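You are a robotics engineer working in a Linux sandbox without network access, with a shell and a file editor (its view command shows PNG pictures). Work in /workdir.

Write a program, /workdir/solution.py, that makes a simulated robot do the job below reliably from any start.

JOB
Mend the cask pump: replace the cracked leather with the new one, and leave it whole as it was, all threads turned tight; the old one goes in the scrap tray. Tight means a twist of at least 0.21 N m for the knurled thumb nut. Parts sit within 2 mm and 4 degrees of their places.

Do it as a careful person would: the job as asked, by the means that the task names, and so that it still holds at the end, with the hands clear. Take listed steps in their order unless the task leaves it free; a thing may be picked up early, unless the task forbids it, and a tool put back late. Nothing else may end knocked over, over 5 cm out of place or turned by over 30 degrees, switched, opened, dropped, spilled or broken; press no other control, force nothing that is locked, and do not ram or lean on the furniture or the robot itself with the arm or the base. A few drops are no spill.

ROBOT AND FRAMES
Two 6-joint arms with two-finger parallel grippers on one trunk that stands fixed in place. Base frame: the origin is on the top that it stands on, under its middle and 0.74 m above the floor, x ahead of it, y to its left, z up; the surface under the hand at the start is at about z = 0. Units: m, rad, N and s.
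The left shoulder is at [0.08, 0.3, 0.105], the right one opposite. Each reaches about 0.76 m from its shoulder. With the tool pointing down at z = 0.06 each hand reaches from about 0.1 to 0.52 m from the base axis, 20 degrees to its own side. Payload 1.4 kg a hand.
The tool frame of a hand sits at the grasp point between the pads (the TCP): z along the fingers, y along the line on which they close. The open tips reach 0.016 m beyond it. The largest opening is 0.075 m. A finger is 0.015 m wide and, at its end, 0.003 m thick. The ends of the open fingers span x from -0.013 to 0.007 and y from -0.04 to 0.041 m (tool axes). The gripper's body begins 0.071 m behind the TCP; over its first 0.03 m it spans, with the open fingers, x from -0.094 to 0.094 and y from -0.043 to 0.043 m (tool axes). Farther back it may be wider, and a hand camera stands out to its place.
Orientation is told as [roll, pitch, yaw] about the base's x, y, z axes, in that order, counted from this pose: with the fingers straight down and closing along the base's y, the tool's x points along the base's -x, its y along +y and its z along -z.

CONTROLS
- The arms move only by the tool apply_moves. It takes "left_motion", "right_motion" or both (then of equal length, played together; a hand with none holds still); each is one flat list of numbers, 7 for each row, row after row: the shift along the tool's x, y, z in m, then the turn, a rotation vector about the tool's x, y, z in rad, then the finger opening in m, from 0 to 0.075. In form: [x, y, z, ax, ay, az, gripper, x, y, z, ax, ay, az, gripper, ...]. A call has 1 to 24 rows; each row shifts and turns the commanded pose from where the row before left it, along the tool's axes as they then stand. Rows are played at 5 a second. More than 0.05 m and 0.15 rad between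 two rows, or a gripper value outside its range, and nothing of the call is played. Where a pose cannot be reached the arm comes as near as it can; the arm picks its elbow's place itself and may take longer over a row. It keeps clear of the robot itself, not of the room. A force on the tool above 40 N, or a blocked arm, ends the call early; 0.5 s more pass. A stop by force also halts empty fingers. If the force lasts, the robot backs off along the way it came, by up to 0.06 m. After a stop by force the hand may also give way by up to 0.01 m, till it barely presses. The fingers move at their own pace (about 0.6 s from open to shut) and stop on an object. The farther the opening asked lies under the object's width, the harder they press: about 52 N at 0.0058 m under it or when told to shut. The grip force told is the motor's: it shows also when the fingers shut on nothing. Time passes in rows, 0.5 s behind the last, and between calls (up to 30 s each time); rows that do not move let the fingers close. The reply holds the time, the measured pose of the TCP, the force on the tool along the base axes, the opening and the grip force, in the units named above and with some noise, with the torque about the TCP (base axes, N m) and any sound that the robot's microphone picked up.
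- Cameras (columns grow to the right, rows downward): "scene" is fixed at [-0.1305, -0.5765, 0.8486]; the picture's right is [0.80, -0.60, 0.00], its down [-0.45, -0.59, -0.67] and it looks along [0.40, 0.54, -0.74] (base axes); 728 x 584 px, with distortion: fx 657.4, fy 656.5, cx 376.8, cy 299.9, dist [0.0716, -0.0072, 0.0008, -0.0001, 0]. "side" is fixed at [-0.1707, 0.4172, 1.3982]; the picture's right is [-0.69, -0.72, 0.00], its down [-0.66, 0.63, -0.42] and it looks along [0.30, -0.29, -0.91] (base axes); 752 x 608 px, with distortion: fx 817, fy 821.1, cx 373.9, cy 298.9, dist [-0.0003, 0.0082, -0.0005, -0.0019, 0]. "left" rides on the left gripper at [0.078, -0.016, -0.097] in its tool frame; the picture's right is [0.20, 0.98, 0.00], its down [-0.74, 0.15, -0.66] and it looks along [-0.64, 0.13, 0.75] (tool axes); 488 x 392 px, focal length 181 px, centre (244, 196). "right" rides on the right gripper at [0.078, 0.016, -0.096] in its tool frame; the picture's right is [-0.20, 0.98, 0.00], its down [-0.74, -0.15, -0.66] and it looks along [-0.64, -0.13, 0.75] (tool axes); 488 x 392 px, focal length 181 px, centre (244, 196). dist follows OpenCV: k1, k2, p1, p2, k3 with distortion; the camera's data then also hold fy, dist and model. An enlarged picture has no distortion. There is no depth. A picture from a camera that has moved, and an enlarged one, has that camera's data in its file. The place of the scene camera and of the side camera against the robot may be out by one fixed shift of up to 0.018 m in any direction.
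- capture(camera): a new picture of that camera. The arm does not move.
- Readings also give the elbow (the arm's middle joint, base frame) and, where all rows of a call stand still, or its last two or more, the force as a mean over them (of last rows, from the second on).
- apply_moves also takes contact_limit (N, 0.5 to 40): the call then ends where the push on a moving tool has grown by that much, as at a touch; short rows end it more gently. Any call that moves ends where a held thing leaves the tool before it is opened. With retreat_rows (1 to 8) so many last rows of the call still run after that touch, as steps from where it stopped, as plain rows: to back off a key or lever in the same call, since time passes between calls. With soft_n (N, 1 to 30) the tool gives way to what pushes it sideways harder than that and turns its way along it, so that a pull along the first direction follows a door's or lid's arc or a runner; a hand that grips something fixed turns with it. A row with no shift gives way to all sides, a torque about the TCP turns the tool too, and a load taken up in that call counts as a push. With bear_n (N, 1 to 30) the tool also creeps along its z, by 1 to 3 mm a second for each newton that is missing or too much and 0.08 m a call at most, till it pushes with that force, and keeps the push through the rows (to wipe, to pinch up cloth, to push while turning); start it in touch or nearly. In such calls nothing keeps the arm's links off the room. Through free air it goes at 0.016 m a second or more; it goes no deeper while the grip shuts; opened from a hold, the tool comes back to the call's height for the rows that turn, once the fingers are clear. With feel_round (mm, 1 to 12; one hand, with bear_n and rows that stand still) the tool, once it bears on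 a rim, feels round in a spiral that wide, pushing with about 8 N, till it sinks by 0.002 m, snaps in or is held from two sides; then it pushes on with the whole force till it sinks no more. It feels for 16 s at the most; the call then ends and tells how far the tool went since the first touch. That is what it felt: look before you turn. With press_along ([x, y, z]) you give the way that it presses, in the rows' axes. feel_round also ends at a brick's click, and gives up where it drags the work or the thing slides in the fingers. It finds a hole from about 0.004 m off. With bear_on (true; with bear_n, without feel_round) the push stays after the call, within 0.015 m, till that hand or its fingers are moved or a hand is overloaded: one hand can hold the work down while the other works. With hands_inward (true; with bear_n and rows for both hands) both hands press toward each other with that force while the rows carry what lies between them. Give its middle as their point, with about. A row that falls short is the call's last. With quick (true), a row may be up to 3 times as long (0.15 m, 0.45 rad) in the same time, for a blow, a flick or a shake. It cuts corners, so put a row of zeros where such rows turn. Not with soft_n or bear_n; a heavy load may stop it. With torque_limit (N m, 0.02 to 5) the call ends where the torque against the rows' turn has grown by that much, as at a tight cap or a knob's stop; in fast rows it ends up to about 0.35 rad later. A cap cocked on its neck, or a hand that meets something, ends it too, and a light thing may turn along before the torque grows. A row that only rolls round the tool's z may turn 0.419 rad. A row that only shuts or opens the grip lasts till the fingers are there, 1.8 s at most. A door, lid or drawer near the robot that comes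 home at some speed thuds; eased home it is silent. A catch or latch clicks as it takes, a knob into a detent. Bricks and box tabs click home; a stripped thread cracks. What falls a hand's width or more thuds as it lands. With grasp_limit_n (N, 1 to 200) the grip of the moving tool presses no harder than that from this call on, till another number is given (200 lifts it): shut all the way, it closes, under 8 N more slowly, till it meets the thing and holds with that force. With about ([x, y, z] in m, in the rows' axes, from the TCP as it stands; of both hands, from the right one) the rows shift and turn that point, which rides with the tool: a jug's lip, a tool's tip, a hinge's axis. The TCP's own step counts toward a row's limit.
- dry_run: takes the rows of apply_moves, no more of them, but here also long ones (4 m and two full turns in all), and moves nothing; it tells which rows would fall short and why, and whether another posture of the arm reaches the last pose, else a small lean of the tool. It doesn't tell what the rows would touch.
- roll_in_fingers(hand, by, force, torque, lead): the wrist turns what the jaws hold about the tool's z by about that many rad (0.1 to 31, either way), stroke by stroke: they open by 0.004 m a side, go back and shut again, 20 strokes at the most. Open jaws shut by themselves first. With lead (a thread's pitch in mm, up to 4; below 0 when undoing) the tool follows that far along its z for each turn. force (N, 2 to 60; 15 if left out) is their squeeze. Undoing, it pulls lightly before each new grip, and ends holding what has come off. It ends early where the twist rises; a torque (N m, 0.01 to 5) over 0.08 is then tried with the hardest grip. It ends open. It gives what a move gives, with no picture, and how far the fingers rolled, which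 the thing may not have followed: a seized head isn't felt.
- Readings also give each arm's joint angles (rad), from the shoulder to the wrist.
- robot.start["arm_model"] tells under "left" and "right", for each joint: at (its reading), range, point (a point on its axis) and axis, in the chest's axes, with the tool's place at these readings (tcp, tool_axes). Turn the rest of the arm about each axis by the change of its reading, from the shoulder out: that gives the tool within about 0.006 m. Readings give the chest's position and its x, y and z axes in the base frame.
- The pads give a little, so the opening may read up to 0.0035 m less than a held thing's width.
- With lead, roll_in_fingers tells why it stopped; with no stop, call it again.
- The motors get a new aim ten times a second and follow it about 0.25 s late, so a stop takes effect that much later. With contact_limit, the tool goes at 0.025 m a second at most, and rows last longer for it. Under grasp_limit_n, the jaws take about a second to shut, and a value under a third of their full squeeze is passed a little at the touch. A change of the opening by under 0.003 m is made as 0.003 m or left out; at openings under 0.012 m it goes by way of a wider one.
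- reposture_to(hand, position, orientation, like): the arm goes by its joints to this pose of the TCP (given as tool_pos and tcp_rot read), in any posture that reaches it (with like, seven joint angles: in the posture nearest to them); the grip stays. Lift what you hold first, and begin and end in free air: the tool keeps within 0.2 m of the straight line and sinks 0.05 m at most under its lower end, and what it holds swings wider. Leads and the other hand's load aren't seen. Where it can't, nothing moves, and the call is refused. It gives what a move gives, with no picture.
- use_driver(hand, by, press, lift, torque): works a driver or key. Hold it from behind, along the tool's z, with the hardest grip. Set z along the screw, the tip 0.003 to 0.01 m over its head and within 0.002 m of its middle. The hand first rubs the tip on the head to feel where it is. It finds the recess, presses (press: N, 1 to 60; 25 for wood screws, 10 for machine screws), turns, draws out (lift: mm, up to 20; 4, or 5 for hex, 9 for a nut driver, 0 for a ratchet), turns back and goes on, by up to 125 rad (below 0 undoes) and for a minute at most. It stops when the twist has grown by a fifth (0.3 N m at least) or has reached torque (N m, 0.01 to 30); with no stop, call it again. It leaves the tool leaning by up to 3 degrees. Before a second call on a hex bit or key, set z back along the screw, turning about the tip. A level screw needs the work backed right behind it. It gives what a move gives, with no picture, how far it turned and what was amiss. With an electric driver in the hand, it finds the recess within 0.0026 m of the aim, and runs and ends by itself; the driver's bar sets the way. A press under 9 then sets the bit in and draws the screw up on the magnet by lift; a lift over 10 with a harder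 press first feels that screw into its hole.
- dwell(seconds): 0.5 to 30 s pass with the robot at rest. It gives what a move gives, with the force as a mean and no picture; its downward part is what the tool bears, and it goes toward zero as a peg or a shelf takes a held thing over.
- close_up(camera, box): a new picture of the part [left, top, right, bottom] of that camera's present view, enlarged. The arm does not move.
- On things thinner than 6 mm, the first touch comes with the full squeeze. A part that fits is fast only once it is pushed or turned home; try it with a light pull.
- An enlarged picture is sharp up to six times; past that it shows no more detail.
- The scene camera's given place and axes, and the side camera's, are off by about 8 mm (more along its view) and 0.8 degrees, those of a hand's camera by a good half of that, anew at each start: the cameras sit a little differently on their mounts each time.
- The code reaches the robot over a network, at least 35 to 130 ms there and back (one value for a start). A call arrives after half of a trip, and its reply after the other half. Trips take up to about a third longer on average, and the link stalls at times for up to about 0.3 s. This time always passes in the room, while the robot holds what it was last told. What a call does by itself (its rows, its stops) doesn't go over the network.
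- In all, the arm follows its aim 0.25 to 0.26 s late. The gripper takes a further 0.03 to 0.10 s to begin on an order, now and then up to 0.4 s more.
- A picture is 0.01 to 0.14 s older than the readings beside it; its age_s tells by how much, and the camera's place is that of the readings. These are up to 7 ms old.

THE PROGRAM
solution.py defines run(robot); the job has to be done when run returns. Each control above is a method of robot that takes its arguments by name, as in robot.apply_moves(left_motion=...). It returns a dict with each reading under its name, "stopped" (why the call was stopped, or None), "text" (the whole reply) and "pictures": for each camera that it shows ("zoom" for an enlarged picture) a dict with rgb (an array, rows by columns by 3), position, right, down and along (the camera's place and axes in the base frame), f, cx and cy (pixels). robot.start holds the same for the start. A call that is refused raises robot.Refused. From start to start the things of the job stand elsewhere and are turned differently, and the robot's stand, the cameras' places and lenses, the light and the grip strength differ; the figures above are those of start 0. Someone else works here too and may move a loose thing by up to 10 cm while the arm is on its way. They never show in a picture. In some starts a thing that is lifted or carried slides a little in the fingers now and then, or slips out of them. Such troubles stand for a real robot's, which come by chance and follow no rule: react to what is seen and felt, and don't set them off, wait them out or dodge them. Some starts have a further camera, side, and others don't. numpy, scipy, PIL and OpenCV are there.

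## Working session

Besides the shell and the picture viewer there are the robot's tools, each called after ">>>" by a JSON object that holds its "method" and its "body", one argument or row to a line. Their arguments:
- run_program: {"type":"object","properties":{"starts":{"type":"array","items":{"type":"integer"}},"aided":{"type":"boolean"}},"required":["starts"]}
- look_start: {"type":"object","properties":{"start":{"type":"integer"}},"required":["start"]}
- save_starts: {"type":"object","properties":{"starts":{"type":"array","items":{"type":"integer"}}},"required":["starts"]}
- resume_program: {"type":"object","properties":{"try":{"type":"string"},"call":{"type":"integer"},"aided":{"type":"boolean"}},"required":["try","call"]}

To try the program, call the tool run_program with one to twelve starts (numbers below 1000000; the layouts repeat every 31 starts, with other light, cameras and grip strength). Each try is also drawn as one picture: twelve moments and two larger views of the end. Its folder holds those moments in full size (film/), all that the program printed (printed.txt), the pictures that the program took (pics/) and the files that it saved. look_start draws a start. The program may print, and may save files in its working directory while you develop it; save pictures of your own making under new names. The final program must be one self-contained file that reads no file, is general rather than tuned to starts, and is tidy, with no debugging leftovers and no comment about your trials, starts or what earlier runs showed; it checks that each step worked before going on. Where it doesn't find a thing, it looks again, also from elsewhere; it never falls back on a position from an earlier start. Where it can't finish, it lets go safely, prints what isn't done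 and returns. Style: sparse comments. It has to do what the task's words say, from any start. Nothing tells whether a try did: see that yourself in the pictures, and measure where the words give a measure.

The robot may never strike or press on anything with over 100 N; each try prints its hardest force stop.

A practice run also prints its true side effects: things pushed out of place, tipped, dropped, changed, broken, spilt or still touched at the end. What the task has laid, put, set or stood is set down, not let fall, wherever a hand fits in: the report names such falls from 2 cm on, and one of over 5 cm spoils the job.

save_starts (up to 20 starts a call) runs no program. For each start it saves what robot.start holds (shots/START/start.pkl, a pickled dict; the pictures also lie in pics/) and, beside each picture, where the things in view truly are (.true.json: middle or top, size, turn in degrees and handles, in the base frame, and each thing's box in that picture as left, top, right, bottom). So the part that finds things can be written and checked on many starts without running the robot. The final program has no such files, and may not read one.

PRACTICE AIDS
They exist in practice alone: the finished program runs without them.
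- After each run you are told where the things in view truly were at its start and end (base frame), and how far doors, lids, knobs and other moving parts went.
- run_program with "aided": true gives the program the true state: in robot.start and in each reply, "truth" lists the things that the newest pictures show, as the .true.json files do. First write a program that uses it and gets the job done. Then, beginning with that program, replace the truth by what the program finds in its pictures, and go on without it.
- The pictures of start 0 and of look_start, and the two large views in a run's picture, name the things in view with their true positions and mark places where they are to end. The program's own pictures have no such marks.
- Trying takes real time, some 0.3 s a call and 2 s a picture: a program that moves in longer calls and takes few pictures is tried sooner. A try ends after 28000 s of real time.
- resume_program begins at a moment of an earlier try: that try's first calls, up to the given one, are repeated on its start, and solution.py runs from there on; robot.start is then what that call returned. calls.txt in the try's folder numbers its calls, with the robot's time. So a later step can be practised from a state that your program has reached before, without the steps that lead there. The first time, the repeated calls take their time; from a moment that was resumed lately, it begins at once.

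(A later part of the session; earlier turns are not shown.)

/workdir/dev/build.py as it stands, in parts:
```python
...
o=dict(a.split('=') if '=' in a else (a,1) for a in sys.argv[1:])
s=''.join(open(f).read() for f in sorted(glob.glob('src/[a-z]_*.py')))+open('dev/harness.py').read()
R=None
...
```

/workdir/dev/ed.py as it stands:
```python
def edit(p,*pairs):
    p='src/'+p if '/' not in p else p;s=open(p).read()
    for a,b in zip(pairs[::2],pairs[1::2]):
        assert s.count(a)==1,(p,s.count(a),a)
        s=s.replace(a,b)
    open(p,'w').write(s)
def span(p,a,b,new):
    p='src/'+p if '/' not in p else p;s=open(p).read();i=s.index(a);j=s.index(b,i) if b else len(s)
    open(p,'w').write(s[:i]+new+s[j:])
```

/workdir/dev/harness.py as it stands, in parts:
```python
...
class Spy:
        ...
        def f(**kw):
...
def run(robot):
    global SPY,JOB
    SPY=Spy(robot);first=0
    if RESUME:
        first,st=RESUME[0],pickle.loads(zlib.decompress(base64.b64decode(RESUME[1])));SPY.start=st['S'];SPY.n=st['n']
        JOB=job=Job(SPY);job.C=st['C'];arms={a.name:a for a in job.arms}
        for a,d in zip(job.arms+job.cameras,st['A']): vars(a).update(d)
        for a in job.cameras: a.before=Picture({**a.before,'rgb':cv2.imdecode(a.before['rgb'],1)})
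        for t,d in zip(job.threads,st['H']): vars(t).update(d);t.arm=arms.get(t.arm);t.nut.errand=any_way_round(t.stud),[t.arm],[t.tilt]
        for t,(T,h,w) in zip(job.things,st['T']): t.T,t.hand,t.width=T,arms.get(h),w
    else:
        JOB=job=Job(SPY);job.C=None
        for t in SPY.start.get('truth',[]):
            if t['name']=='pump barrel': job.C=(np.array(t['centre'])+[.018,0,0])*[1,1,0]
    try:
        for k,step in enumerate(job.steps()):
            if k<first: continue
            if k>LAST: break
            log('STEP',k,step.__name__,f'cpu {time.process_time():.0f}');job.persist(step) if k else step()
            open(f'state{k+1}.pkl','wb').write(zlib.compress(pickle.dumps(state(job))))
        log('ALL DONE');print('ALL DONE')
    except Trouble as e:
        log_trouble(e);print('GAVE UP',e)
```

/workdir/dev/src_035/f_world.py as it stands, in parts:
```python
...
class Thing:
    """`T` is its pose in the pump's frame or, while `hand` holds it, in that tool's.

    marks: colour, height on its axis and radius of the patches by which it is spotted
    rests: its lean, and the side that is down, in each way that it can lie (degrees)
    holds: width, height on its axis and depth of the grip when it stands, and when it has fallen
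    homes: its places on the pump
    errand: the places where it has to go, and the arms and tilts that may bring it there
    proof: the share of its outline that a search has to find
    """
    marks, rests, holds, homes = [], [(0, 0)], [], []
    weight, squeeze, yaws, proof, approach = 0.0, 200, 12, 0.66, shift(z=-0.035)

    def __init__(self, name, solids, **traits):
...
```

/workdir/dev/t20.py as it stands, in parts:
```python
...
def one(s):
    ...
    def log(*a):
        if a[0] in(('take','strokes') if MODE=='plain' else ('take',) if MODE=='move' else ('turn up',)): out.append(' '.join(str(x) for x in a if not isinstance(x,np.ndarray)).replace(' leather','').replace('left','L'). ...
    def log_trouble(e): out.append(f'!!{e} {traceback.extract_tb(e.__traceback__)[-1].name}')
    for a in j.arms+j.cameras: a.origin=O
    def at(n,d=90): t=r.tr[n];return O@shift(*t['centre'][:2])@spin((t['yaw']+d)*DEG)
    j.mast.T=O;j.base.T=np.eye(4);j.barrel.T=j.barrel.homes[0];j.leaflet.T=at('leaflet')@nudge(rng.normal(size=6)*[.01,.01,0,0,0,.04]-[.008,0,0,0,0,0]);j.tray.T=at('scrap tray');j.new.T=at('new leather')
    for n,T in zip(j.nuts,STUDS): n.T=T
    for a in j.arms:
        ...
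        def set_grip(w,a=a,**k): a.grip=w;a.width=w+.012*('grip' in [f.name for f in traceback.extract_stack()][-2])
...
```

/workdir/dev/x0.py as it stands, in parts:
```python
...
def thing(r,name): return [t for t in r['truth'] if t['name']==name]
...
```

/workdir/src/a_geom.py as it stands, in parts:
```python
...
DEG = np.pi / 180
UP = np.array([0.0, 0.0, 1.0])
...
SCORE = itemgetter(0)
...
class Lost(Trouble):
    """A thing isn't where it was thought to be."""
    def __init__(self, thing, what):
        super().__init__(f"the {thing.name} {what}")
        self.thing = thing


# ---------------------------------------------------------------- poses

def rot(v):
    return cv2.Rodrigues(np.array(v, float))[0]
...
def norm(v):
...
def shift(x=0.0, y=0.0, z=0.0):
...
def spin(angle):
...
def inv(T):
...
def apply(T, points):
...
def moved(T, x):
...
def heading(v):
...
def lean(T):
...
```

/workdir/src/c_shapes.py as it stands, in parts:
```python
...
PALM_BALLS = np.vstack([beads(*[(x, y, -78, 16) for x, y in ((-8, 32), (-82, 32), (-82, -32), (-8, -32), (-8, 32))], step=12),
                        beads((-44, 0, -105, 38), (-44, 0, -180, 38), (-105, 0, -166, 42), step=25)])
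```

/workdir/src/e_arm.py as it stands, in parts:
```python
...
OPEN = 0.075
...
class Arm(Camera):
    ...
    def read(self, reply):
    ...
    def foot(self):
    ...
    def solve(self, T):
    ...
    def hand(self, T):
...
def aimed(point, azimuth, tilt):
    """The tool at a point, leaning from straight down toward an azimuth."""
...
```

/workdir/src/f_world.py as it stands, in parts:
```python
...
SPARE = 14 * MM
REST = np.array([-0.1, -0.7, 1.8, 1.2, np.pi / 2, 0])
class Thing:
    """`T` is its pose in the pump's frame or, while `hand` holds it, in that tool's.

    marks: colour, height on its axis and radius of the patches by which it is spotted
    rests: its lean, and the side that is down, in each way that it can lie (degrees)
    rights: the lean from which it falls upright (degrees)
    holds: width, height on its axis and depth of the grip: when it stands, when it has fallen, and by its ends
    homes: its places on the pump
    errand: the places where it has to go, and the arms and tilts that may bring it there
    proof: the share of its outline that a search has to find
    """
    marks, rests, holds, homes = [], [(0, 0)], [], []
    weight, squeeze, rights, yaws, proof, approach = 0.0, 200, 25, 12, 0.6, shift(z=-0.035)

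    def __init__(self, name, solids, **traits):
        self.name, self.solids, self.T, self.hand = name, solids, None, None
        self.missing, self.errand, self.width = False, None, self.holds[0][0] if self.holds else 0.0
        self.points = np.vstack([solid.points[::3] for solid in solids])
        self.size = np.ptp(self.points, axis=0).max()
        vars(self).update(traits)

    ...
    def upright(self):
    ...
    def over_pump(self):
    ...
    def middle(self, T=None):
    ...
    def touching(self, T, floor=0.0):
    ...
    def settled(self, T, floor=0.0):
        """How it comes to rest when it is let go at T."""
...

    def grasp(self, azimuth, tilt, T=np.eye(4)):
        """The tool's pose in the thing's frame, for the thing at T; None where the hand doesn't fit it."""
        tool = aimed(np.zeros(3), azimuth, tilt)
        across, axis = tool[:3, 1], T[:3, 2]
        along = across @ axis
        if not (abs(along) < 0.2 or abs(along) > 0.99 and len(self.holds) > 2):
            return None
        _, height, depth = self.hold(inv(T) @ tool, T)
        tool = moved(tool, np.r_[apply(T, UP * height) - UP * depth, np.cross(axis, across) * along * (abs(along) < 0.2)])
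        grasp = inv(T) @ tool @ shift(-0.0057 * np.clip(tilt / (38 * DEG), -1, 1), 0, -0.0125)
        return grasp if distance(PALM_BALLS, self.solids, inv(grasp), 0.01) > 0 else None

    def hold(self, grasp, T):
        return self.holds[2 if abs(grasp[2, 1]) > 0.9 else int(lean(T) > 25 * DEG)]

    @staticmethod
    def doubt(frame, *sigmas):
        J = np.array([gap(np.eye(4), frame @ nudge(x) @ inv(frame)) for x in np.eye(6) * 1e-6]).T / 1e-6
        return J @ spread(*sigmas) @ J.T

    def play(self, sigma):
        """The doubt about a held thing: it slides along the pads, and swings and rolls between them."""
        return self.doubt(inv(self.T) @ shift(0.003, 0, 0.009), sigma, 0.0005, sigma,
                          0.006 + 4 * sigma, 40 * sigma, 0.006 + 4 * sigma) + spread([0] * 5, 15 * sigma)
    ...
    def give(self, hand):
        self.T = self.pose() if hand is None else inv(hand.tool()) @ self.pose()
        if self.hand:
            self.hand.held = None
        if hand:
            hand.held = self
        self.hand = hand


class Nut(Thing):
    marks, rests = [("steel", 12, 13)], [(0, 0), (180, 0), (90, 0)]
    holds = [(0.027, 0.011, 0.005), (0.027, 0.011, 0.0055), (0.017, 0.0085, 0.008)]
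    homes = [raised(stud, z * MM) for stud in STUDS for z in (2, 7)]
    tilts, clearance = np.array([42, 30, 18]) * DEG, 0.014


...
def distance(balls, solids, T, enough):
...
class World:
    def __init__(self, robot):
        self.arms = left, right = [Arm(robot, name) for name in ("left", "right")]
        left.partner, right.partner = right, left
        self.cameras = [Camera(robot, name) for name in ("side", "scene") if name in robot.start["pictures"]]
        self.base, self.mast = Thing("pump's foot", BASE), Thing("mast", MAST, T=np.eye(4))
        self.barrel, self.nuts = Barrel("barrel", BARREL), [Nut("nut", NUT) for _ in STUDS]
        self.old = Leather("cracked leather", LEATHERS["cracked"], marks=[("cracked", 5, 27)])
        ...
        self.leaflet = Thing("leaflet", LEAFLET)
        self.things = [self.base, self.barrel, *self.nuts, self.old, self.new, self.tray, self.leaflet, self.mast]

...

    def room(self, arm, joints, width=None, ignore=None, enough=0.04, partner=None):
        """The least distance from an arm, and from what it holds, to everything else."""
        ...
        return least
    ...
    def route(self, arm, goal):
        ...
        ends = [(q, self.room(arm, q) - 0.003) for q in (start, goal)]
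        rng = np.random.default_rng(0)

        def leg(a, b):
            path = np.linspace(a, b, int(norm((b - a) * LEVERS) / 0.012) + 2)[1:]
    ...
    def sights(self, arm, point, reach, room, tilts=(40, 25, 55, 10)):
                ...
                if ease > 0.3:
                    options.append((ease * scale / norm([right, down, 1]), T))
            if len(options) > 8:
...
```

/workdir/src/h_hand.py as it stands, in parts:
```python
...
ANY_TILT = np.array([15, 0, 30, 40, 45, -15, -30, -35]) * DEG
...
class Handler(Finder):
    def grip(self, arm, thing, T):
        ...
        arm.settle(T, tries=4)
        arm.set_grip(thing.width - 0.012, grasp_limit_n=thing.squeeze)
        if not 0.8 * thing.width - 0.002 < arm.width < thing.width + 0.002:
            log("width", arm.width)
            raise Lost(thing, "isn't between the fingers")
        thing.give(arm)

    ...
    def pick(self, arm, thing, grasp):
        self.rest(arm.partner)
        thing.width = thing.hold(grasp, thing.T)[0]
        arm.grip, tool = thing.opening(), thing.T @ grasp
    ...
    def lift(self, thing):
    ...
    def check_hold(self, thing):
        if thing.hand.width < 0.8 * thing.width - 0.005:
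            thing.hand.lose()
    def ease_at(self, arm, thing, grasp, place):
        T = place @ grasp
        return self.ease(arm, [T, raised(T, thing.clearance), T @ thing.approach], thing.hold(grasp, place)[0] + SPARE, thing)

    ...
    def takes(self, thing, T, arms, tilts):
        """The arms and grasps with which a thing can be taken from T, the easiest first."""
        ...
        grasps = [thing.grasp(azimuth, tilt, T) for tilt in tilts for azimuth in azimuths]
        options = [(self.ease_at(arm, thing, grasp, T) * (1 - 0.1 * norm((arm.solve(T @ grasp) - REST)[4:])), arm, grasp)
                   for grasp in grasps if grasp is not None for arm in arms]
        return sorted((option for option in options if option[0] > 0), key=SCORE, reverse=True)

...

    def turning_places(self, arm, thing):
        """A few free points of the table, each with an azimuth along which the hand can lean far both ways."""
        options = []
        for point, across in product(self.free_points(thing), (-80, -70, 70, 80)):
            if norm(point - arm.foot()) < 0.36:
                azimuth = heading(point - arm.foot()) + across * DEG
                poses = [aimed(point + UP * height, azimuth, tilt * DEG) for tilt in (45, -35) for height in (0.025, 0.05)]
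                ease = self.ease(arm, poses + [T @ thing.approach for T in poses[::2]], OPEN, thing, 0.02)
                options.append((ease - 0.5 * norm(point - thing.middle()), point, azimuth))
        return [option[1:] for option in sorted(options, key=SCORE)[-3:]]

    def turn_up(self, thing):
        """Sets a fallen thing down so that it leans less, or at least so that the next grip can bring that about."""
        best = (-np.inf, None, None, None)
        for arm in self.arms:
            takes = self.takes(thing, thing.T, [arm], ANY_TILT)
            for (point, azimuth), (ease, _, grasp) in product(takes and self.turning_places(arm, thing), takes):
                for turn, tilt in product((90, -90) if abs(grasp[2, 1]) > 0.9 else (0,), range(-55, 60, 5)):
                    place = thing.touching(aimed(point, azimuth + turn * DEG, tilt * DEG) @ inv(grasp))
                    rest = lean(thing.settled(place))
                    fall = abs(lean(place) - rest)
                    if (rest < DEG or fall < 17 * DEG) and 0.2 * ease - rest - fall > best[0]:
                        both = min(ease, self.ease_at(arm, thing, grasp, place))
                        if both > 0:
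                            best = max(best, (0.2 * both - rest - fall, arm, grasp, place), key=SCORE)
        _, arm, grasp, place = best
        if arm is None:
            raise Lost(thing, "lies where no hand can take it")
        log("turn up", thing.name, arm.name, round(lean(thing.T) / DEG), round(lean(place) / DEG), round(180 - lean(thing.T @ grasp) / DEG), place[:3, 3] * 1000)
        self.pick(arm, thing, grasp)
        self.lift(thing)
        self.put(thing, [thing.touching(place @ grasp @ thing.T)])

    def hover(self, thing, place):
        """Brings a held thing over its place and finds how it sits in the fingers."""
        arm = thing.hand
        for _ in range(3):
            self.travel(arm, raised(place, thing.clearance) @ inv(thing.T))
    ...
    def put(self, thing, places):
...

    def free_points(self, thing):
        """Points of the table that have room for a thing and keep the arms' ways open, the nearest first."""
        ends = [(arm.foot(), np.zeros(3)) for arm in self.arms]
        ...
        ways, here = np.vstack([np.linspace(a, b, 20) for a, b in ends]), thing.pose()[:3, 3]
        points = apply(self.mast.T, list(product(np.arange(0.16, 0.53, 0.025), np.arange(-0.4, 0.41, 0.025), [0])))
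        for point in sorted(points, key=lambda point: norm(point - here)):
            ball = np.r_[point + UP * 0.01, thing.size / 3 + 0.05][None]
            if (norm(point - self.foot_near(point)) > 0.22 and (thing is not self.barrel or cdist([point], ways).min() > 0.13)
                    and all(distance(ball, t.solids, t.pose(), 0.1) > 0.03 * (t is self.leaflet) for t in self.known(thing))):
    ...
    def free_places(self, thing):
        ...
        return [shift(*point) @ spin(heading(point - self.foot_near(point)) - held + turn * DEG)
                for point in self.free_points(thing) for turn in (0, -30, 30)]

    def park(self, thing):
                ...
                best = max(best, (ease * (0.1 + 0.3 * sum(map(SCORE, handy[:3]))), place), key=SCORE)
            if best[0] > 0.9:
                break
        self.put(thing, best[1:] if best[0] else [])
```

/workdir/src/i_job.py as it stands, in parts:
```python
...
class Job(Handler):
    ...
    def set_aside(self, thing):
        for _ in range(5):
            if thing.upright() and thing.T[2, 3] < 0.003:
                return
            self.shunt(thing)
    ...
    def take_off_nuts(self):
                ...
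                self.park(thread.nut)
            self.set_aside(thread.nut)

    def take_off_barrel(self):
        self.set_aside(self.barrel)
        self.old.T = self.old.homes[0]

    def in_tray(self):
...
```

```bash
cd /workdir; export OMP_NUM_THREADS=1 OPENBLAS_NUM_THREADS=1; cat > /tmp/e.py <<'E'
exec(open('dev/ed.py').read())
span('h_hand.py','    def turning_places','    def hover','''    def turning_places(self, arm, thing):
        """Free places on the table along whose x axis the hand can lean far both ways, with their ease."""
        options = []
        for point, across in product(self.free_points(thing, 0), (-80, -70, 70, 80)):
            if norm(point - arm.foot()) < 0.36:
                place = shift(*point) @ spin(heading(point - arm.foot()) + across * DEG)
                poses = [place @ aimed(UP * height, 0, tilt * DEG) for tilt in (45, -35) for height in (0.025, 0.05)]
                options.append((self.ease(arm, poses + [T @ thing.approach for T in poses[::2]], OPEN, thing, 0.02), place))
        options.sort(key=lambda option: 0.5 * norm(option[1][:3, 3] - thing.middle()) - option[0])
        return [option for option in options[:3] if option[0] > 0]

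    def turn_up(self, thing):
        """Sets a fallen thing down so that it leans less, or at least so that the next grip can bring that about."""
        sites = [option for arm in self.arms for option in self.turning_places(arm, thing)]
        best = (-np.inf, None, None, None)
        for (ease, arm, grasp), tilt in product(self.takes(thing, thing.T, self.arms, ANY_TILT), range(-55, 60, 5)):
            turned = thing.touching(aimed(np.zeros(3), 0, tilt * DEG) @ inv(grasp))
            rest, askew = lean(thing.settled(turned)), abs(grasp[2, 1])
            fall = abs(lean(turned) - rest)
            worth = -rest - fall - 0.5 * askew * (1 - askew)
            if fall > (3 if askew > 0.2 else 17 if rest > DEG else 90) * DEG:
                continue
            for (room, site), half in product(sites, (0, np.pi)):
                if worth + 0.4 * min(ease, room) > best[0]:
                    place = site @ spin(half - heading(turned[:3, 2] + [0.01, 0, 0])) @ turned
                    least = min(ease, room, self.ease_at(arm, thing, grasp, place))
                    if least > 0:
                        best = max(best, (worth + 0.4 * least, arm, grasp, place), key=SCORE)
        _, arm, grasp, place = best
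        if arm is None:
            raise Lost(thing, "lies where no hand can take it")
        log("turn up", thing.name, arm.name, round(lean(thing.T) / DEG), round(lean(place) / DEG), round(180 - lean(thing.T @ grasp) / DEG), round(grasp[2, 1], 1), place[:3, 3] * 1000)
        self.pick(arm, thing, grasp)
        self.lift(thing)
        self.put(thing, [thing.touching(place @ grasp @ thing.T)])

''')
edit('h_hand.py','''    def free_points(self, thing):
        """Points of the table that have room for a thing and keep the arms' ways open, the nearest first."""''',
'''    def free_points(self, thing, berth):
        """Points of the table that have room for a thing and give the arms' ways a berth, the nearest first."""''',
'(thing is not self.barrel or cdist([point], ways).min() > 0.13)','cdist([point], ways).min() >= berth',
'''for point in self.free_points(thing) for turn''','''for point in self.free_points(thing, 0.13 * (thing is self.barrel)) for turn''',
'''        arm.set_grip(thing.width - 0.012, grasp_limit_n=thing.squeeze)
        if not 0.8 * thing.width - 0.002 < arm.width < thing.width + 0.002:
            log("width", arm.width)
            raise Lost(thing, "isn't between the fingers")
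''','''        least = (0.8 if thing.upright() else 0.45) * thing.width - 0.002
        arm.set_grip(least - 0.005, grasp_limit_n=thing.squeeze)
        if not least < arm.width < thing.width + 0.004:
            log("width", arm.width)
            raise Lost(thing, "isn't between the fingers")
''','if thing.hand.width < 0.8 * thing.width - 0.005:','if thing.hand.width < thing.hand.grip + 0.002:')
span('f_world.py','    def grasp(self','    @staticmethod','''    def grasp(self, azimuth, tilt, T=np.eye(4)):
        """The tool's pose in the thing's frame, for the thing at T; None where the hand doesn't fit it."""
        _, height, depth = self.holds[lean(T) > 25 * DEG]
        tool = aimed(apply(T, UP * height) - UP * depth, azimuth, tilt)
        across, axis = tool[:3, 1], T[:3, 2]
        if abs(across @ axis) < 0.2 or lean(T) < 25 * DEG:
            tool = moved(tool, np.r_[0, 0, 0, np.cross(axis, across) * (across @ axis)])
        grasp = inv(T) @ tool @ shift(-0.0057 * np.clip(tilt / (38 * DEG), -1, 1), 0, -0.0125)
        fits = self.span(grasp, T) < OPEN - SPARE and distance(PALM_BALLS, self.solids, inv(grasp), 0.01) > 0
        return grasp if fits else None

    def span(self, grasp, T):
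        return np.ptp(self.points @ grasp[:3, 1]) if abs(grasp[2, 1]) > 0.2 else self.holds[lean(T) > 25 * DEG][0]

''')
edit('f_world.py','when it stands, when it has fallen, and by its ends','when it stands, and when it has fallen',', (0.017, 0.0085, 0.008)]',']')
edit('h_hand.py','thing.hold(grasp, thing.T)[0]','thing.span(grasp, thing.T)','thing.hold(grasp, place)[0]','thing.span(grasp, place)')
E
python /tmp/e.py; timeout 570 python dev/t20.py drop 0 4 12 22 7 | sed 's/!!the nut slipped follow;//; s/turn up nut//g' | cut -c1-200;  timeout 500 python dev/t20.py drop 1 | sed 's/!!the nut slipped follow;//; s/turn up nut//g; s/ok.*|/ok/' | cut -c1-200
```

```text
4 FAIL 10s 1  | DROP 90 [88.5 10.9];  !!the nut lies where no hand can take it turn_up
12 FAIL 60s 1  | DROP 90 [128.5 132. ];   L 90 90 40 0.3; !!there is no free way for the left arm route
22 ok 19s -1.3 put/lower/move nut vs new leather | DROP 90 [ 77.5 -89.5];   R 90 90 15 1.0;  L 90 5 45 0.0
7 ok 29s -0.3 put/lower/move nut vs tray | DROP 180 [ 81.5 -74.3];   R 180 180 15 -0.0;  R 180 95 45 0.0;  R 90 10 35 0.0
0 ok DROP 180 [  4.  206.2];   L 180 95 45 0.0;  L 90 10 35 -0.0
1 FAIL 8s 1  | DROP 90 [73.1 79.2];  !!the nut lies where no hand can take it turn_up
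2 ok DROP 180 [ 149.6 -107. ];   R 180 95 45 0.0;  R 90 10 35 -0.0
3 ok DROP 180 [  64.3 -169.8];   R 180 95 45 -0.0;  R 90 10 35 -0.0
4 ok DROP 180 [109.7  17.9];   L 180 95 45 -0.0;  L 90 10 35 -0.0
5 ok DROP 180 [-117.  -116.8];   L 180 95 45 -0.0;  L 90 10 35 0.0
6 ok DROP 90 [-99.  -90.1];   R 90 90 40 -0.0;  R 90 10 35 0.0
7 ok DROP 90 [  99.3 -114.4];   R 90 90 45 -0.0;  R 90 10 35 -0.0
8 ok DROP 180 [ -83.  -173.1];   L 180 95 45 0.0;  L 90 10 35 -0.0
9 ok DROP 180 [149.7 -47.1];   L 180 95 45 0.0;  L 90 10 35 -0.0
10 ok DROP 180 [-76.7  68.7];   R 180 95 45 -0.0;  R 90 5 45 0.0
11 ok DROP 90 [83.4 66.1];   L 90 90 45 1.0;  L 90 5 45 -0.0
12 FAIL 11s 1  | DROP 180 [ 78.8 -39.6];  !!the nut lies where no hand can take it turn_up
13 ok DROP 90 [  69.4 -154.5];   L 90 90 30 1.0;  L 90 10 35 0.0
14 ok DROP 180 [-105.  -133.1];   R 180 95 45 -0.0;  R 90 10 35 0.0
15 ok DROP 90 [-28.4 122.3];   L 90 90 30 1.0;  L 90 10 35 -0.0
16 ok DROP 180 [ 140.2 -227.4];   R 180 95 45 -0.0;  R 90 10 35 0.0
17 FAIL 7s 1  | DROP 90 [163.6 100.5];  !!the nut lies where no hand can take it turn_up
18 ok DROP 180 [  91.5 -185.9];   L 180 95 45 0.0;  L 90 10 35 0.0
19 ok DROP 90 [-152.2   89.9];   L 90 5 45 0.0
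20 ok DROP 90 [  12.4 -144.3];   L 90 5 45 0.0
21 ok DROP 180 [ 15.5 189.2];   L 180 95 45 -0.0;  L 90 5 45 -0.0
22 FAIL 9s 1  | DROP 180 [102.2 150. ];  !!the nut lies where no hand can take it turn_up
23 ok DROP 180 [ 119.5 -233.5];   R 180 95 45 0.0;  R 90 10 40 0.0
24 FAIL 17s 1  | DROP 90 [118.4 -40.1];  !!the nut lies where no hand can take it turn_up
25 FAIL 12s 1  | DROP 180 [81.6 53.8];  !!the nut lies where no hand can take it turn_up
26 ok DROP 180 [156.3   5. ];   R 180 95 45 0.0;  R 90 10 35 0.0
27 FAIL 15s 1  | DROP 90 [ 89.5 -19. ];  !!the nut lies where no hand can take it turn_up
28 ok DROP 90 [ 120.8 -246.3];   R 90 90 40 -0.0;  R 90 10 35 0.0
29 ok DROP 90 [ 88.1 169.8];   L 90 90 45 -1.0;  L 90 5 45 -0.0
30 ok DROP 180 [ -8.3 163.1];   L 180 95 45 0.0;  L 90 10 35 0.0
```

```bash
cd /workdir; export OMP_NUM_THREADS=1 OPENBLAS_NUM_THREADS=1; cat > /tmp/e.py <<'E'
exec(open('dev/ed.py').read())
edit('dev/t20.py',"""    def log_trouble(e): out.append(f'!!{e} {traceback.extract_tb(e.__traceback__)[-1].name}')""","""    def log_trouble(e):
        out.append(f'!!{e} {traceback.extract_tb(e.__traceback__)[-1].name}')
        if 'free way' in str(e):
            L=list(traceback.walk_tb(e.__traceback__))[-1][0].f_locals
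            out.append(str([(np.round(q,2).tolist(),round(x*1000+3)) for q,x in L['ends']])+'/'.join(f.name for f in traceback.extract_tb(e.__traceback__)));raise e""")
E
python /tmp/e.py; timeout 570 python dev/t20.py drop 0 12
```

```text
12 FAIL 10s 1  | DROP 90 [128.5 132. ]; !!the nut slipped follow; turn up nut L 90 90 40 0.3; !!there is no free way for the left arm route; [([0.31, 0.24, 1.81, 1.14, 2.27, 1.64], 31), ([0.09, -0.23, 2.45, 0.23, 1.68, 0.13], 1)]persist/take_off_nuts/set_aside/shunt/turn_up/pick/travel/route
```

```bash
cd /workdir; export OMP_NUM_THREADS=1 OPENBLAS_NUM_THREADS=1; cat > /tmp/e.py <<'E'
exec(open('dev/ed.py').read())
edit('f_world.py','''        self.things = [self.base,''','''        self.mishaps, self.rng = 0, np.random.default_rng(0)
        self.things = [self.base,''','''        rng = np.random.default_rng(0)

        def leg''','''        rng = self.rng

        def leg''','''    def room(self''','''    def whim(self):
        """A factor that mixes up the choices once the same step has gone wrong more than once."""
        return 1 - self.rng.uniform() * np.clip(0.15 * (self.mishaps - 1), 0, 0.9)

    def room(self''','ease * scale / norm([right, down, 1]), T','ease * scale * self.whim() / norm([right, down, 1]), T',
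'''        self.missing, self.errand, self.width = False, None, self.holds[0][0] if self.holds else 0.0
''','''        self.missing, self.parked, self.errand = False, False, None
        self.width = self.holds[0][0] if self.holds else 0.0
''','''        self.hand = hand
''','''        self.hand, self.parked = hand, False
''')
edit('h_hand.py','''        options = [(self.ease_at(arm, thing, grasp, T) * (1 - 0.1 * norm((arm.solve(T @ grasp) - REST)[4:])), arm, grasp)
                   for grasp in grasps if grasp is not None for arm in arms]
''','''        options = []
        for grasp, arm in product([grasp for grasp in grasps if grasp is not None], arms):
            comfort = 1 - 0.1 * norm((arm.solve(T @ grasp) - REST)[4:])
            options.append((self.ease_at(arm, thing, grasp, T) * comfort * self.whim(), arm, grasp))
''','''        points = apply(self.mast.T, list(product(np.arange(0.16, 0.53, 0.025), np.arange(-0.4, 0.41, 0.025), [0])))
        for point in sorted(points, key=lambda point: norm(point - here)):
''','''        points = apply(self.mast.T, list(product(np.arange(0.16, 0.53, 0.025), np.arange(-0.4, 0.41, 0.025), [0])))
        beyond_pump = np.maximum(points @ self.mast.T[:3, 0] + 0.04, 0)
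        for point in points[np.argsort(cdist([here], points)[0] + beyond_pump)]:
''','''        self.put(thing, best[1:] if best[0] else [])
''','''        self.put(thing, best[1:] if best[0] else [])
        thing.parked = True
''','if best[0] > 0.9:','if best[0] > 0.85:')
s=open('src/h_hand.py').read().replace('raise Lost(thing, "lies where no hand can take it")','raise OutOfReach(thing, "lies where no hand can take it")');open('src/h_hand.py','w').write(s)
edit('a_geom.py','''        self.thing = thing
''','''        self.thing = thing


class OutOfReach(Lost):
    """No hand gets at a thing."""
''')
edit('i_job.py','''            if thing.upright() and thing.T[2, 3] < 0.003:
''','''            if thing.parked and thing.upright():
''','''            self.set_aside(thread.nut)
''','''            with suppress(OutOfReach):  # there is more room once the barrel is off
                self.set_aside(thread.nut)
''','''        self.set_aside(self.barrel)
        self.old.T = self.old.homes[0]
''','''        if any(nut.over_pump() for nut in self.nuts):
            raise Lost(max(self.nuts, key=Thing.over_pump), "still lies on the pump")
        self.set_aside(self.barrel)
        self.old.T = self.old.homes[0]
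        for nut in self.nuts:
            self.set_aside(nut)
''')
edit('i_job.py','''        if any(nut.over_pump() for nut in self.nuts):
            raise Lost(max(self.nuts, key=Thing.over_pump), "still lies on the pump")
        self.set_aside(self.barrel)
''','''        for thing in (*filter(Thing.over_pump, self.nuts), self.barrel):
            self.set_aside(thing)
''')
edit('dev/harness.py',"t.T,t.hand,t.width=T,arms.get(h),w","t.T,t.hand,t.width,t.parked=T,arms.get(h),w,T is not None and T[2,3]<.003")
E
python /tmp/e.py; timeout 570 python dev/t20.py move 0 | sed 's/; cracked[^;]*//' | cut -c1-250
```

```text
0 ok 10s 1  | barrel L 1.0 -60 65; new R 0.99 95 30; barrel L 0.95 -95 65; nut L 0.87 -134 45; nut R 0.92 110 45
1 ok 12s 1  | barrel L 0.99 -30 45; new L 0.98 155 30; barrel L 0.28 51 30; barrel L 0.56 9 45; nut L 0.98 -40 45; nut R 0.71 108 45
2 ok 15s -2.6 leave/withdraw/move nut vs barrel | barrel R 0.95 60 65; new L 0.97 -152 30; barrel R 0.84 70 65; nut L 0.94 -59 45; nut R 0.85 56 30; nut R 0.96 58 45
3 ok 13s 1  | barrel R 0.95 60 65; new L 0.92 -123 20; barrel R 0.89 84 65; nut L 1.0 -53 18; nut L 0.87 -103 41; nut R 0.99 18 45
4 ok 14s 1  | barrel L 1.0 -45 45; new L 0.9 -156 30; barrel L 0.96 -32 45; nut L 0.89 -132 45; nut R 0.93 53 45
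5 ok 14s 1  | barrel L 0.96 -30 45; new L 0.98 -166 30; barrel L 0.52 3 30; barrel L 0.89 -24 45; nut L 0.91 -136 45; nut R 0.8 65 45
6 ok 14s 1  | barrel R 0.96 60 65; new L 0.92 -167 20; barrel R 0.94 77 65; nut L 0.84 169 45; nut R 0.97 83 45
7 ok 10s 1  | barrel L 0.99 -30 55; new L 0.92 -155 30; barrel L 0.93 -37 45; nut L 0.84 12 45; nut R 0.95 78 45
8 ok 13s 1  | barrel R 0.97 45 55; new L 0.76 -53 30; barrel R 1.0 44 55; nut L 0.37 -4 45; nut R 0.63 165 45
9 ok 12s 1  | barrel L 0.99 -30 55; new L 0.97 -3 30; barrel L 0.94 -16 45; nut L 0.87 -77 45; nut R 0.9 -3 45
10 ok 14s 1  | barrel L 0.95 -45 65; new L 0.87 47 30; barrel R 0.99 22 65; nut L 1.0 -92 45; nut R 0.91 28 45
11 ok 10s 1  | barrel L 0.99 -30 55; new L 0.88 86 30; barrel L 0.96 -63 55; nut L 0.79 -23 45; nut R 0.95 2 45
12 ok 11s 1  | barrel L 0.97 -30 45; new L 0.9 -31 20; barrel L 0.98 -21 65; nut L 0.86 -65 41; nut R 0.89 -51 45
13 ok 15s 1  | barrel L 0.95 -45 65; new L 0.99 -139 30; barrel L 0.67 -75 45; nut L 0.99 -132 45; nut R 0.99 51 45
14 ok 13s 1  | barrel L 0.99 -30 65; new L 0.95 -123 30; barrel L 0.77 -33 65; nut L 0.9 -78 45; nut R 0.82 62 45
15 ok 14s 1  | barrel L 1.0 -45 65; new L 0.99 -2 30; barrel L 0.83 -28 55; nut L 0.9 -49 45; nut R 0.86 25 45
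16 ok 15s 1  | barrel L 0.99 -30 65; new L 0.83 71 20; barrel L 0.99 -42 55; nut L 0.99 -72 45; nut R 0.85 25 45
17 ok 17s 1  | barrel L 0.99 -30 55; new L 0.98 -29 30; barrel L 0.45 -20 45; nut L 1.0 -31 45; nut R 0.9 95 45
18 ok 13s 1  | barrel L 0.99 -30 55; new L 0.82 -111 30; barrel L 0.9 -23 45; nut L 0.86 -136 45; nut R 0.95 46 45
19 ok 12s 1  | barrel R 0.98 45 55; new L 0.98 106 40; barrel R 0.95 31 45; nut L 0.37 -37 45; nut R 1.0 37 45
20 ok 12s -5.6 take/pick/move barrel vs leaflet | barrel L 0.99 -45 55; new R 0.98 146 40; barrel L 0.87 -47 45; nut L 0.86 -13 45; nut R 0.96 61 45
21 ok 12s 1  | barrel L 0.99 -30 55; new L 0.84 -7 30; barrel L 0.89 -36 45; nut L 0.84 -162 45; nut R 0.87 76 45
22 ok 12s 1  | barrel R 0.98 45 55; new L 0.82 -29 40; barrel R 0.99 60 55; nut L 0.28 -168 45; nut R 0.98 17 45
23 ok 11s 1  | barrel R 0.99 45 55; new R 0.96 -93 30; barrel R 1.0 44 65; nut L 0.86 -155 45; nut R 0.94 -36 45
24 ok 14s 1  | barrel L 1.0 -45 55; new R 0.67 88 40; barrel L 0.61 -6 55; nut L 0.67 96 45; nut R 0.79 17 45
25 FAIL 14s 1  | barrel R 0.99 75 65; new L 0.97 159 30; barrel R 0.88 85 55; !!the nut lies where no hand can take it shunt
26 ok 18s -4.1 take/pick/move nut vs pump's foot | barrel R 1.0 60 55; new L 0.75 30 20; barrel R 0.99 92 65; nut L 0.29 -133 45; nut R 0.91 41 45
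27 ok 15s 1  | barrel L 1.0 -45 55; new R 0.85 -79 40; barrel L 0.96 -29 45; nut L 0.9 -73 45; nut R 0.94 61 45
28 ok 16s 1  | barrel L 0.99 -30 65; new L 0.97 -107 30; barrel R 0.51 18 65; nut L 0.78 23 45; nut R 0.76 47 45
29 ok 14s 1  | barrel L 0.95 -60 65; new L 0.99 51 40; barrel R 0.82 -64 65; barrel L 0.22 -118 65; nut L 0.94 -145 45; nut R 0.97 2 18; nut R 0.95 -16 45
30 ok 18s 1  | barrel L 1.0 -45 55; new L 0.99 91 30; barrel L 0.99 -11 55; nut R 0.98 6 18; nut L 0.99 -130 45; nut R 0.91 43 45
```

```bash
cd /workdir && wc -l src/*.py dev/harness.py dev/build.py && cat dev/build.py dev/harness.py
```

```text
  114 src/a_geom.py
  245 src/b_vision.py
   89 src/c_shapes.py
   67 src/d_kin.py
  217 src/e_arm.py
  284 src/f_world.py
  269 src/g_find.py
  243 src/h_hand.py
  294 src/i_job.py
   71 dev/harness.py
   10 dev/build.py
 1903 total
# usage: build.py [aided] [last=N] [resume=run:step]
import sys,glob,base64,pickle,zlib
o=dict(a.split('=') if '=' in a else (a,1) for a in sys.argv[1:])
s=''.join(open(f).read() for f in sorted(glob.glob('src/[a-z]_*.py')))+open('dev/harness.py').read()
R=None
if 'resume' in o:
    r,k=o['resume'].split(':');b=open(f'runs/{r}/state{k}.pkl','rb').read();R=(int(k),base64.b64encode(b));print('resume at call',pickle.loads(zlib.decompress(b))['n'])
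s+=f"\nRESUME={R!r}\nAIDED={'aided' in o}\nLAST={o.get('last',99)}\n"
if 'extra' in o: s+=open(o['extra']).read()
open('solution.py','w').write(s)
import pickle,base64,time,zlib,traceback
np.set_printoptions(precision=1,suppress=True,linewidth=190)
class Spy:
    def __init__(s,r): s.r=r;s.n=0;s.truth={};s.start=r.start;s.Refused=r.Refused;s.t=0
    def __getattr__(s,k):
        def f(**kw):
            s.n+=1;o=getattr(s.r,k)(**kw);s.t=o.get('t',s.t)
            if k in('capture','close_up'): s.truth=o.get('truth',[])
            else:
                x=[l for l in o['text'].split('\n') if not l.startswith(('left','right','chest','t:','stop'))]
                if x and k=='apply_moves': log('TEXT',x)
            return o
        return f
LOGF=[]
def log(*a):
    if not LOGF: LOGF.append(open('log.txt','w'))
    print(f'[{SPY.n} {SPY.t:.0f}s]',*a,file=LOGF[0],flush=True)
def vs_truth(t,P):
    if not SPY.truth or JOB.C is None or P is None or JOB.base.T is None: return ''
    V=np.vstack([x.points for x in t.solids]);c=apply(P,(V.min(0)+V.max(0))/2)
    tr=[x for x in SPY.truth if t.name in x['name'] and 'centre' in x]
    if not tr: return ''
    x=min(tr,key=lambda x:norm(x['centre']-JOB.C-c));return f" err{(c+JOB.C-x['centre'])*1000} true tilt {x['tilt']}"
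def overlay(name,line,hits,flip=True):
    im=cv2.resize(line.picture.rgb[...,::-1],None,fx=1.5,fy=1.5)
    for uv,h in zip(line.uv,hits): cv2.circle(im,tuple(((uv+.5)*1.5).astype(int).tolist()),1,(0,255,0) if h else (0,0,255),-1)
    cv2.imwrite(f'{name}{SPY.n:04d}.jpg',im[::-1,::-1] if im.shape[1]<800 else im,[cv2.IMWRITE_JPEG_QUALITY,80])
def log_look(arm,fit,doubts,seen):
    s=''
    for k,t in enumerate(doubts):
        P=inv(fit.scene[0][1])@fit.scene[k+1][1]
        s+=f' | {t.name} q{fit.quality(k+1):.2f}/{(fit.line.thing==k+1).sum()} d{fit.x[18+6*k:24+6*k]*1000} at{P[:3,3]*1000} lean {lean(P)/DEG:.1f}'+vs_truth(t,P)
    log('look',arm.name[0],'OK' if seen else 'FAIL',f'q{fit.quality():.2f}/{(fit.line.thing==0).sum()}',gap(arm.tool(),arm.tool(arm.error+fit.x[:18]))[:3]*1000,s)
    if not seen or 'sight' not in [f.name for f in traceback.extract_stack()] or SPY.n%10==0: overlay('fit',fit.line,fit.hits)
def log_match(picture,camera,thing,best):
    q,T=best
    if T is None: return log('match',thing.name,'none')
    log('match',thing.name,'from',camera[:3,3]*1000,f'q{q:.2f} at',T[:3,3]*1000,f'lean {lean(T)/DEG:.0f} yaw {heading(T[:3,0])/DEG:.0f}',vs_truth(thing,T))
    l=Outline(picture,[(thing.solids,inv(camera)@T),*JOB.scene(camera,thing)],1);o,g=l.measure(2);overlay('match',l,(abs(o)<1.3)&(g>.2))
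def log_leaflet(j):
    T=inv(j.mast.T)@j.leaflet.T;log('leaflet',round(j.votes.max(),2),T[:2,3]*1000,round(heading(T[:3,0])/DEG),[(t["centre"], t["yaw"] + 90) for t in SPY.start.get("truth", []) if t["name"] == "leaflet"])
def log_trouble(e): log('TROUBLE',e,[f'{f.name}:{f.lineno}' for f in traceback.extract_tb(e.__traceback__)])
def state(job):
    T=[(t.T,t.hand and t.hand.name,t.width) for t in job.things]
    A=[{k:v for k,v in vars(a).items() if k not in('robot','chain','wide','reply','partner','held','before')}|dict(before=a.before and dict(rgb=cv2.imencode('.png',a.before.rgb)[1],f=a.before.f,cx=a.before.centre[0]+.5,cy=a.before.centre[1]+.5,right=a.before.told[:3,0],down=a.before.told[:3,1],along=a.before.told[:3,2],position=a.before.told[:3,3])) for a in job.arms+job.cameras]
    H=[{**{k:v for k,v in vars(t).items() if k not in('job','nut','arm')},'arm':t.arm and t.arm.name} for t in job.threads]
    S={k:v for k,v in SPY.start.items() if k!='pictures'};S['pictures']={k:{**v,'rgb':np.zeros_like(v['rgb'])} for k,v in SPY.start['pictures'].items()}
    return dict(T=T,A=A,H=H,S=S,n=SPY.n,C=job.C)
def run(robot):
    global SPY,JOB
    SPY=Spy(robot);first=0
    if RESUME:
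        first,st=RESUME[0],pickle.loads(zlib.decompress(base64.b64decode(RESUME[1])));SPY.start=st['S'];SPY.n=st['n']
        JOB=job=Job(SPY);job.C=st['C'];arms={a.name:a for a in job.arms}
        for a,d in zip(job.arms+job.cameras,st['A']): vars(a).update(d)
        for a in job.cameras: a.before=Picture({**a.before,'rgb':cv2.imdecode(a.before['rgb'],1)})
        for t,d in zip(job.threads,st['H']): vars(t).update(d);t.arm=arms.get(t.arm);t.nut.errand=any_way_round(t.stud),[t.arm],[t.tilt]
        for t,(T,h,w) in zip(job.things,st['T']): t.T,t.hand,t.width,t.parked=T,arms.get(h),w,T is not None and T[2,3]<.003
    else:
        JOB=job=Job(SPY);job.C=None
        for t in SPY.start.get('truth',[]):
            if t['name']=='pump barrel': job.C=(np.array(t['centre'])+[.018,0,0])*[1,1,0]
    try:
        for k,step in enumerate(job.steps()):
            if k<first: continue
            if k>LAST: break
            log('STEP',k,step.__name__,f'cpu {time.process_time():.0f}');job.persist(step) if k else step()
            open(f'state{k+1}.pkl','wb').write(zlib.compress(pickle.dumps(state(job))))
        log('ALL DONE');print('ALL DONE')
    except Trouble as e:
        log_trouble(e);print('GAVE UP',e)
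```

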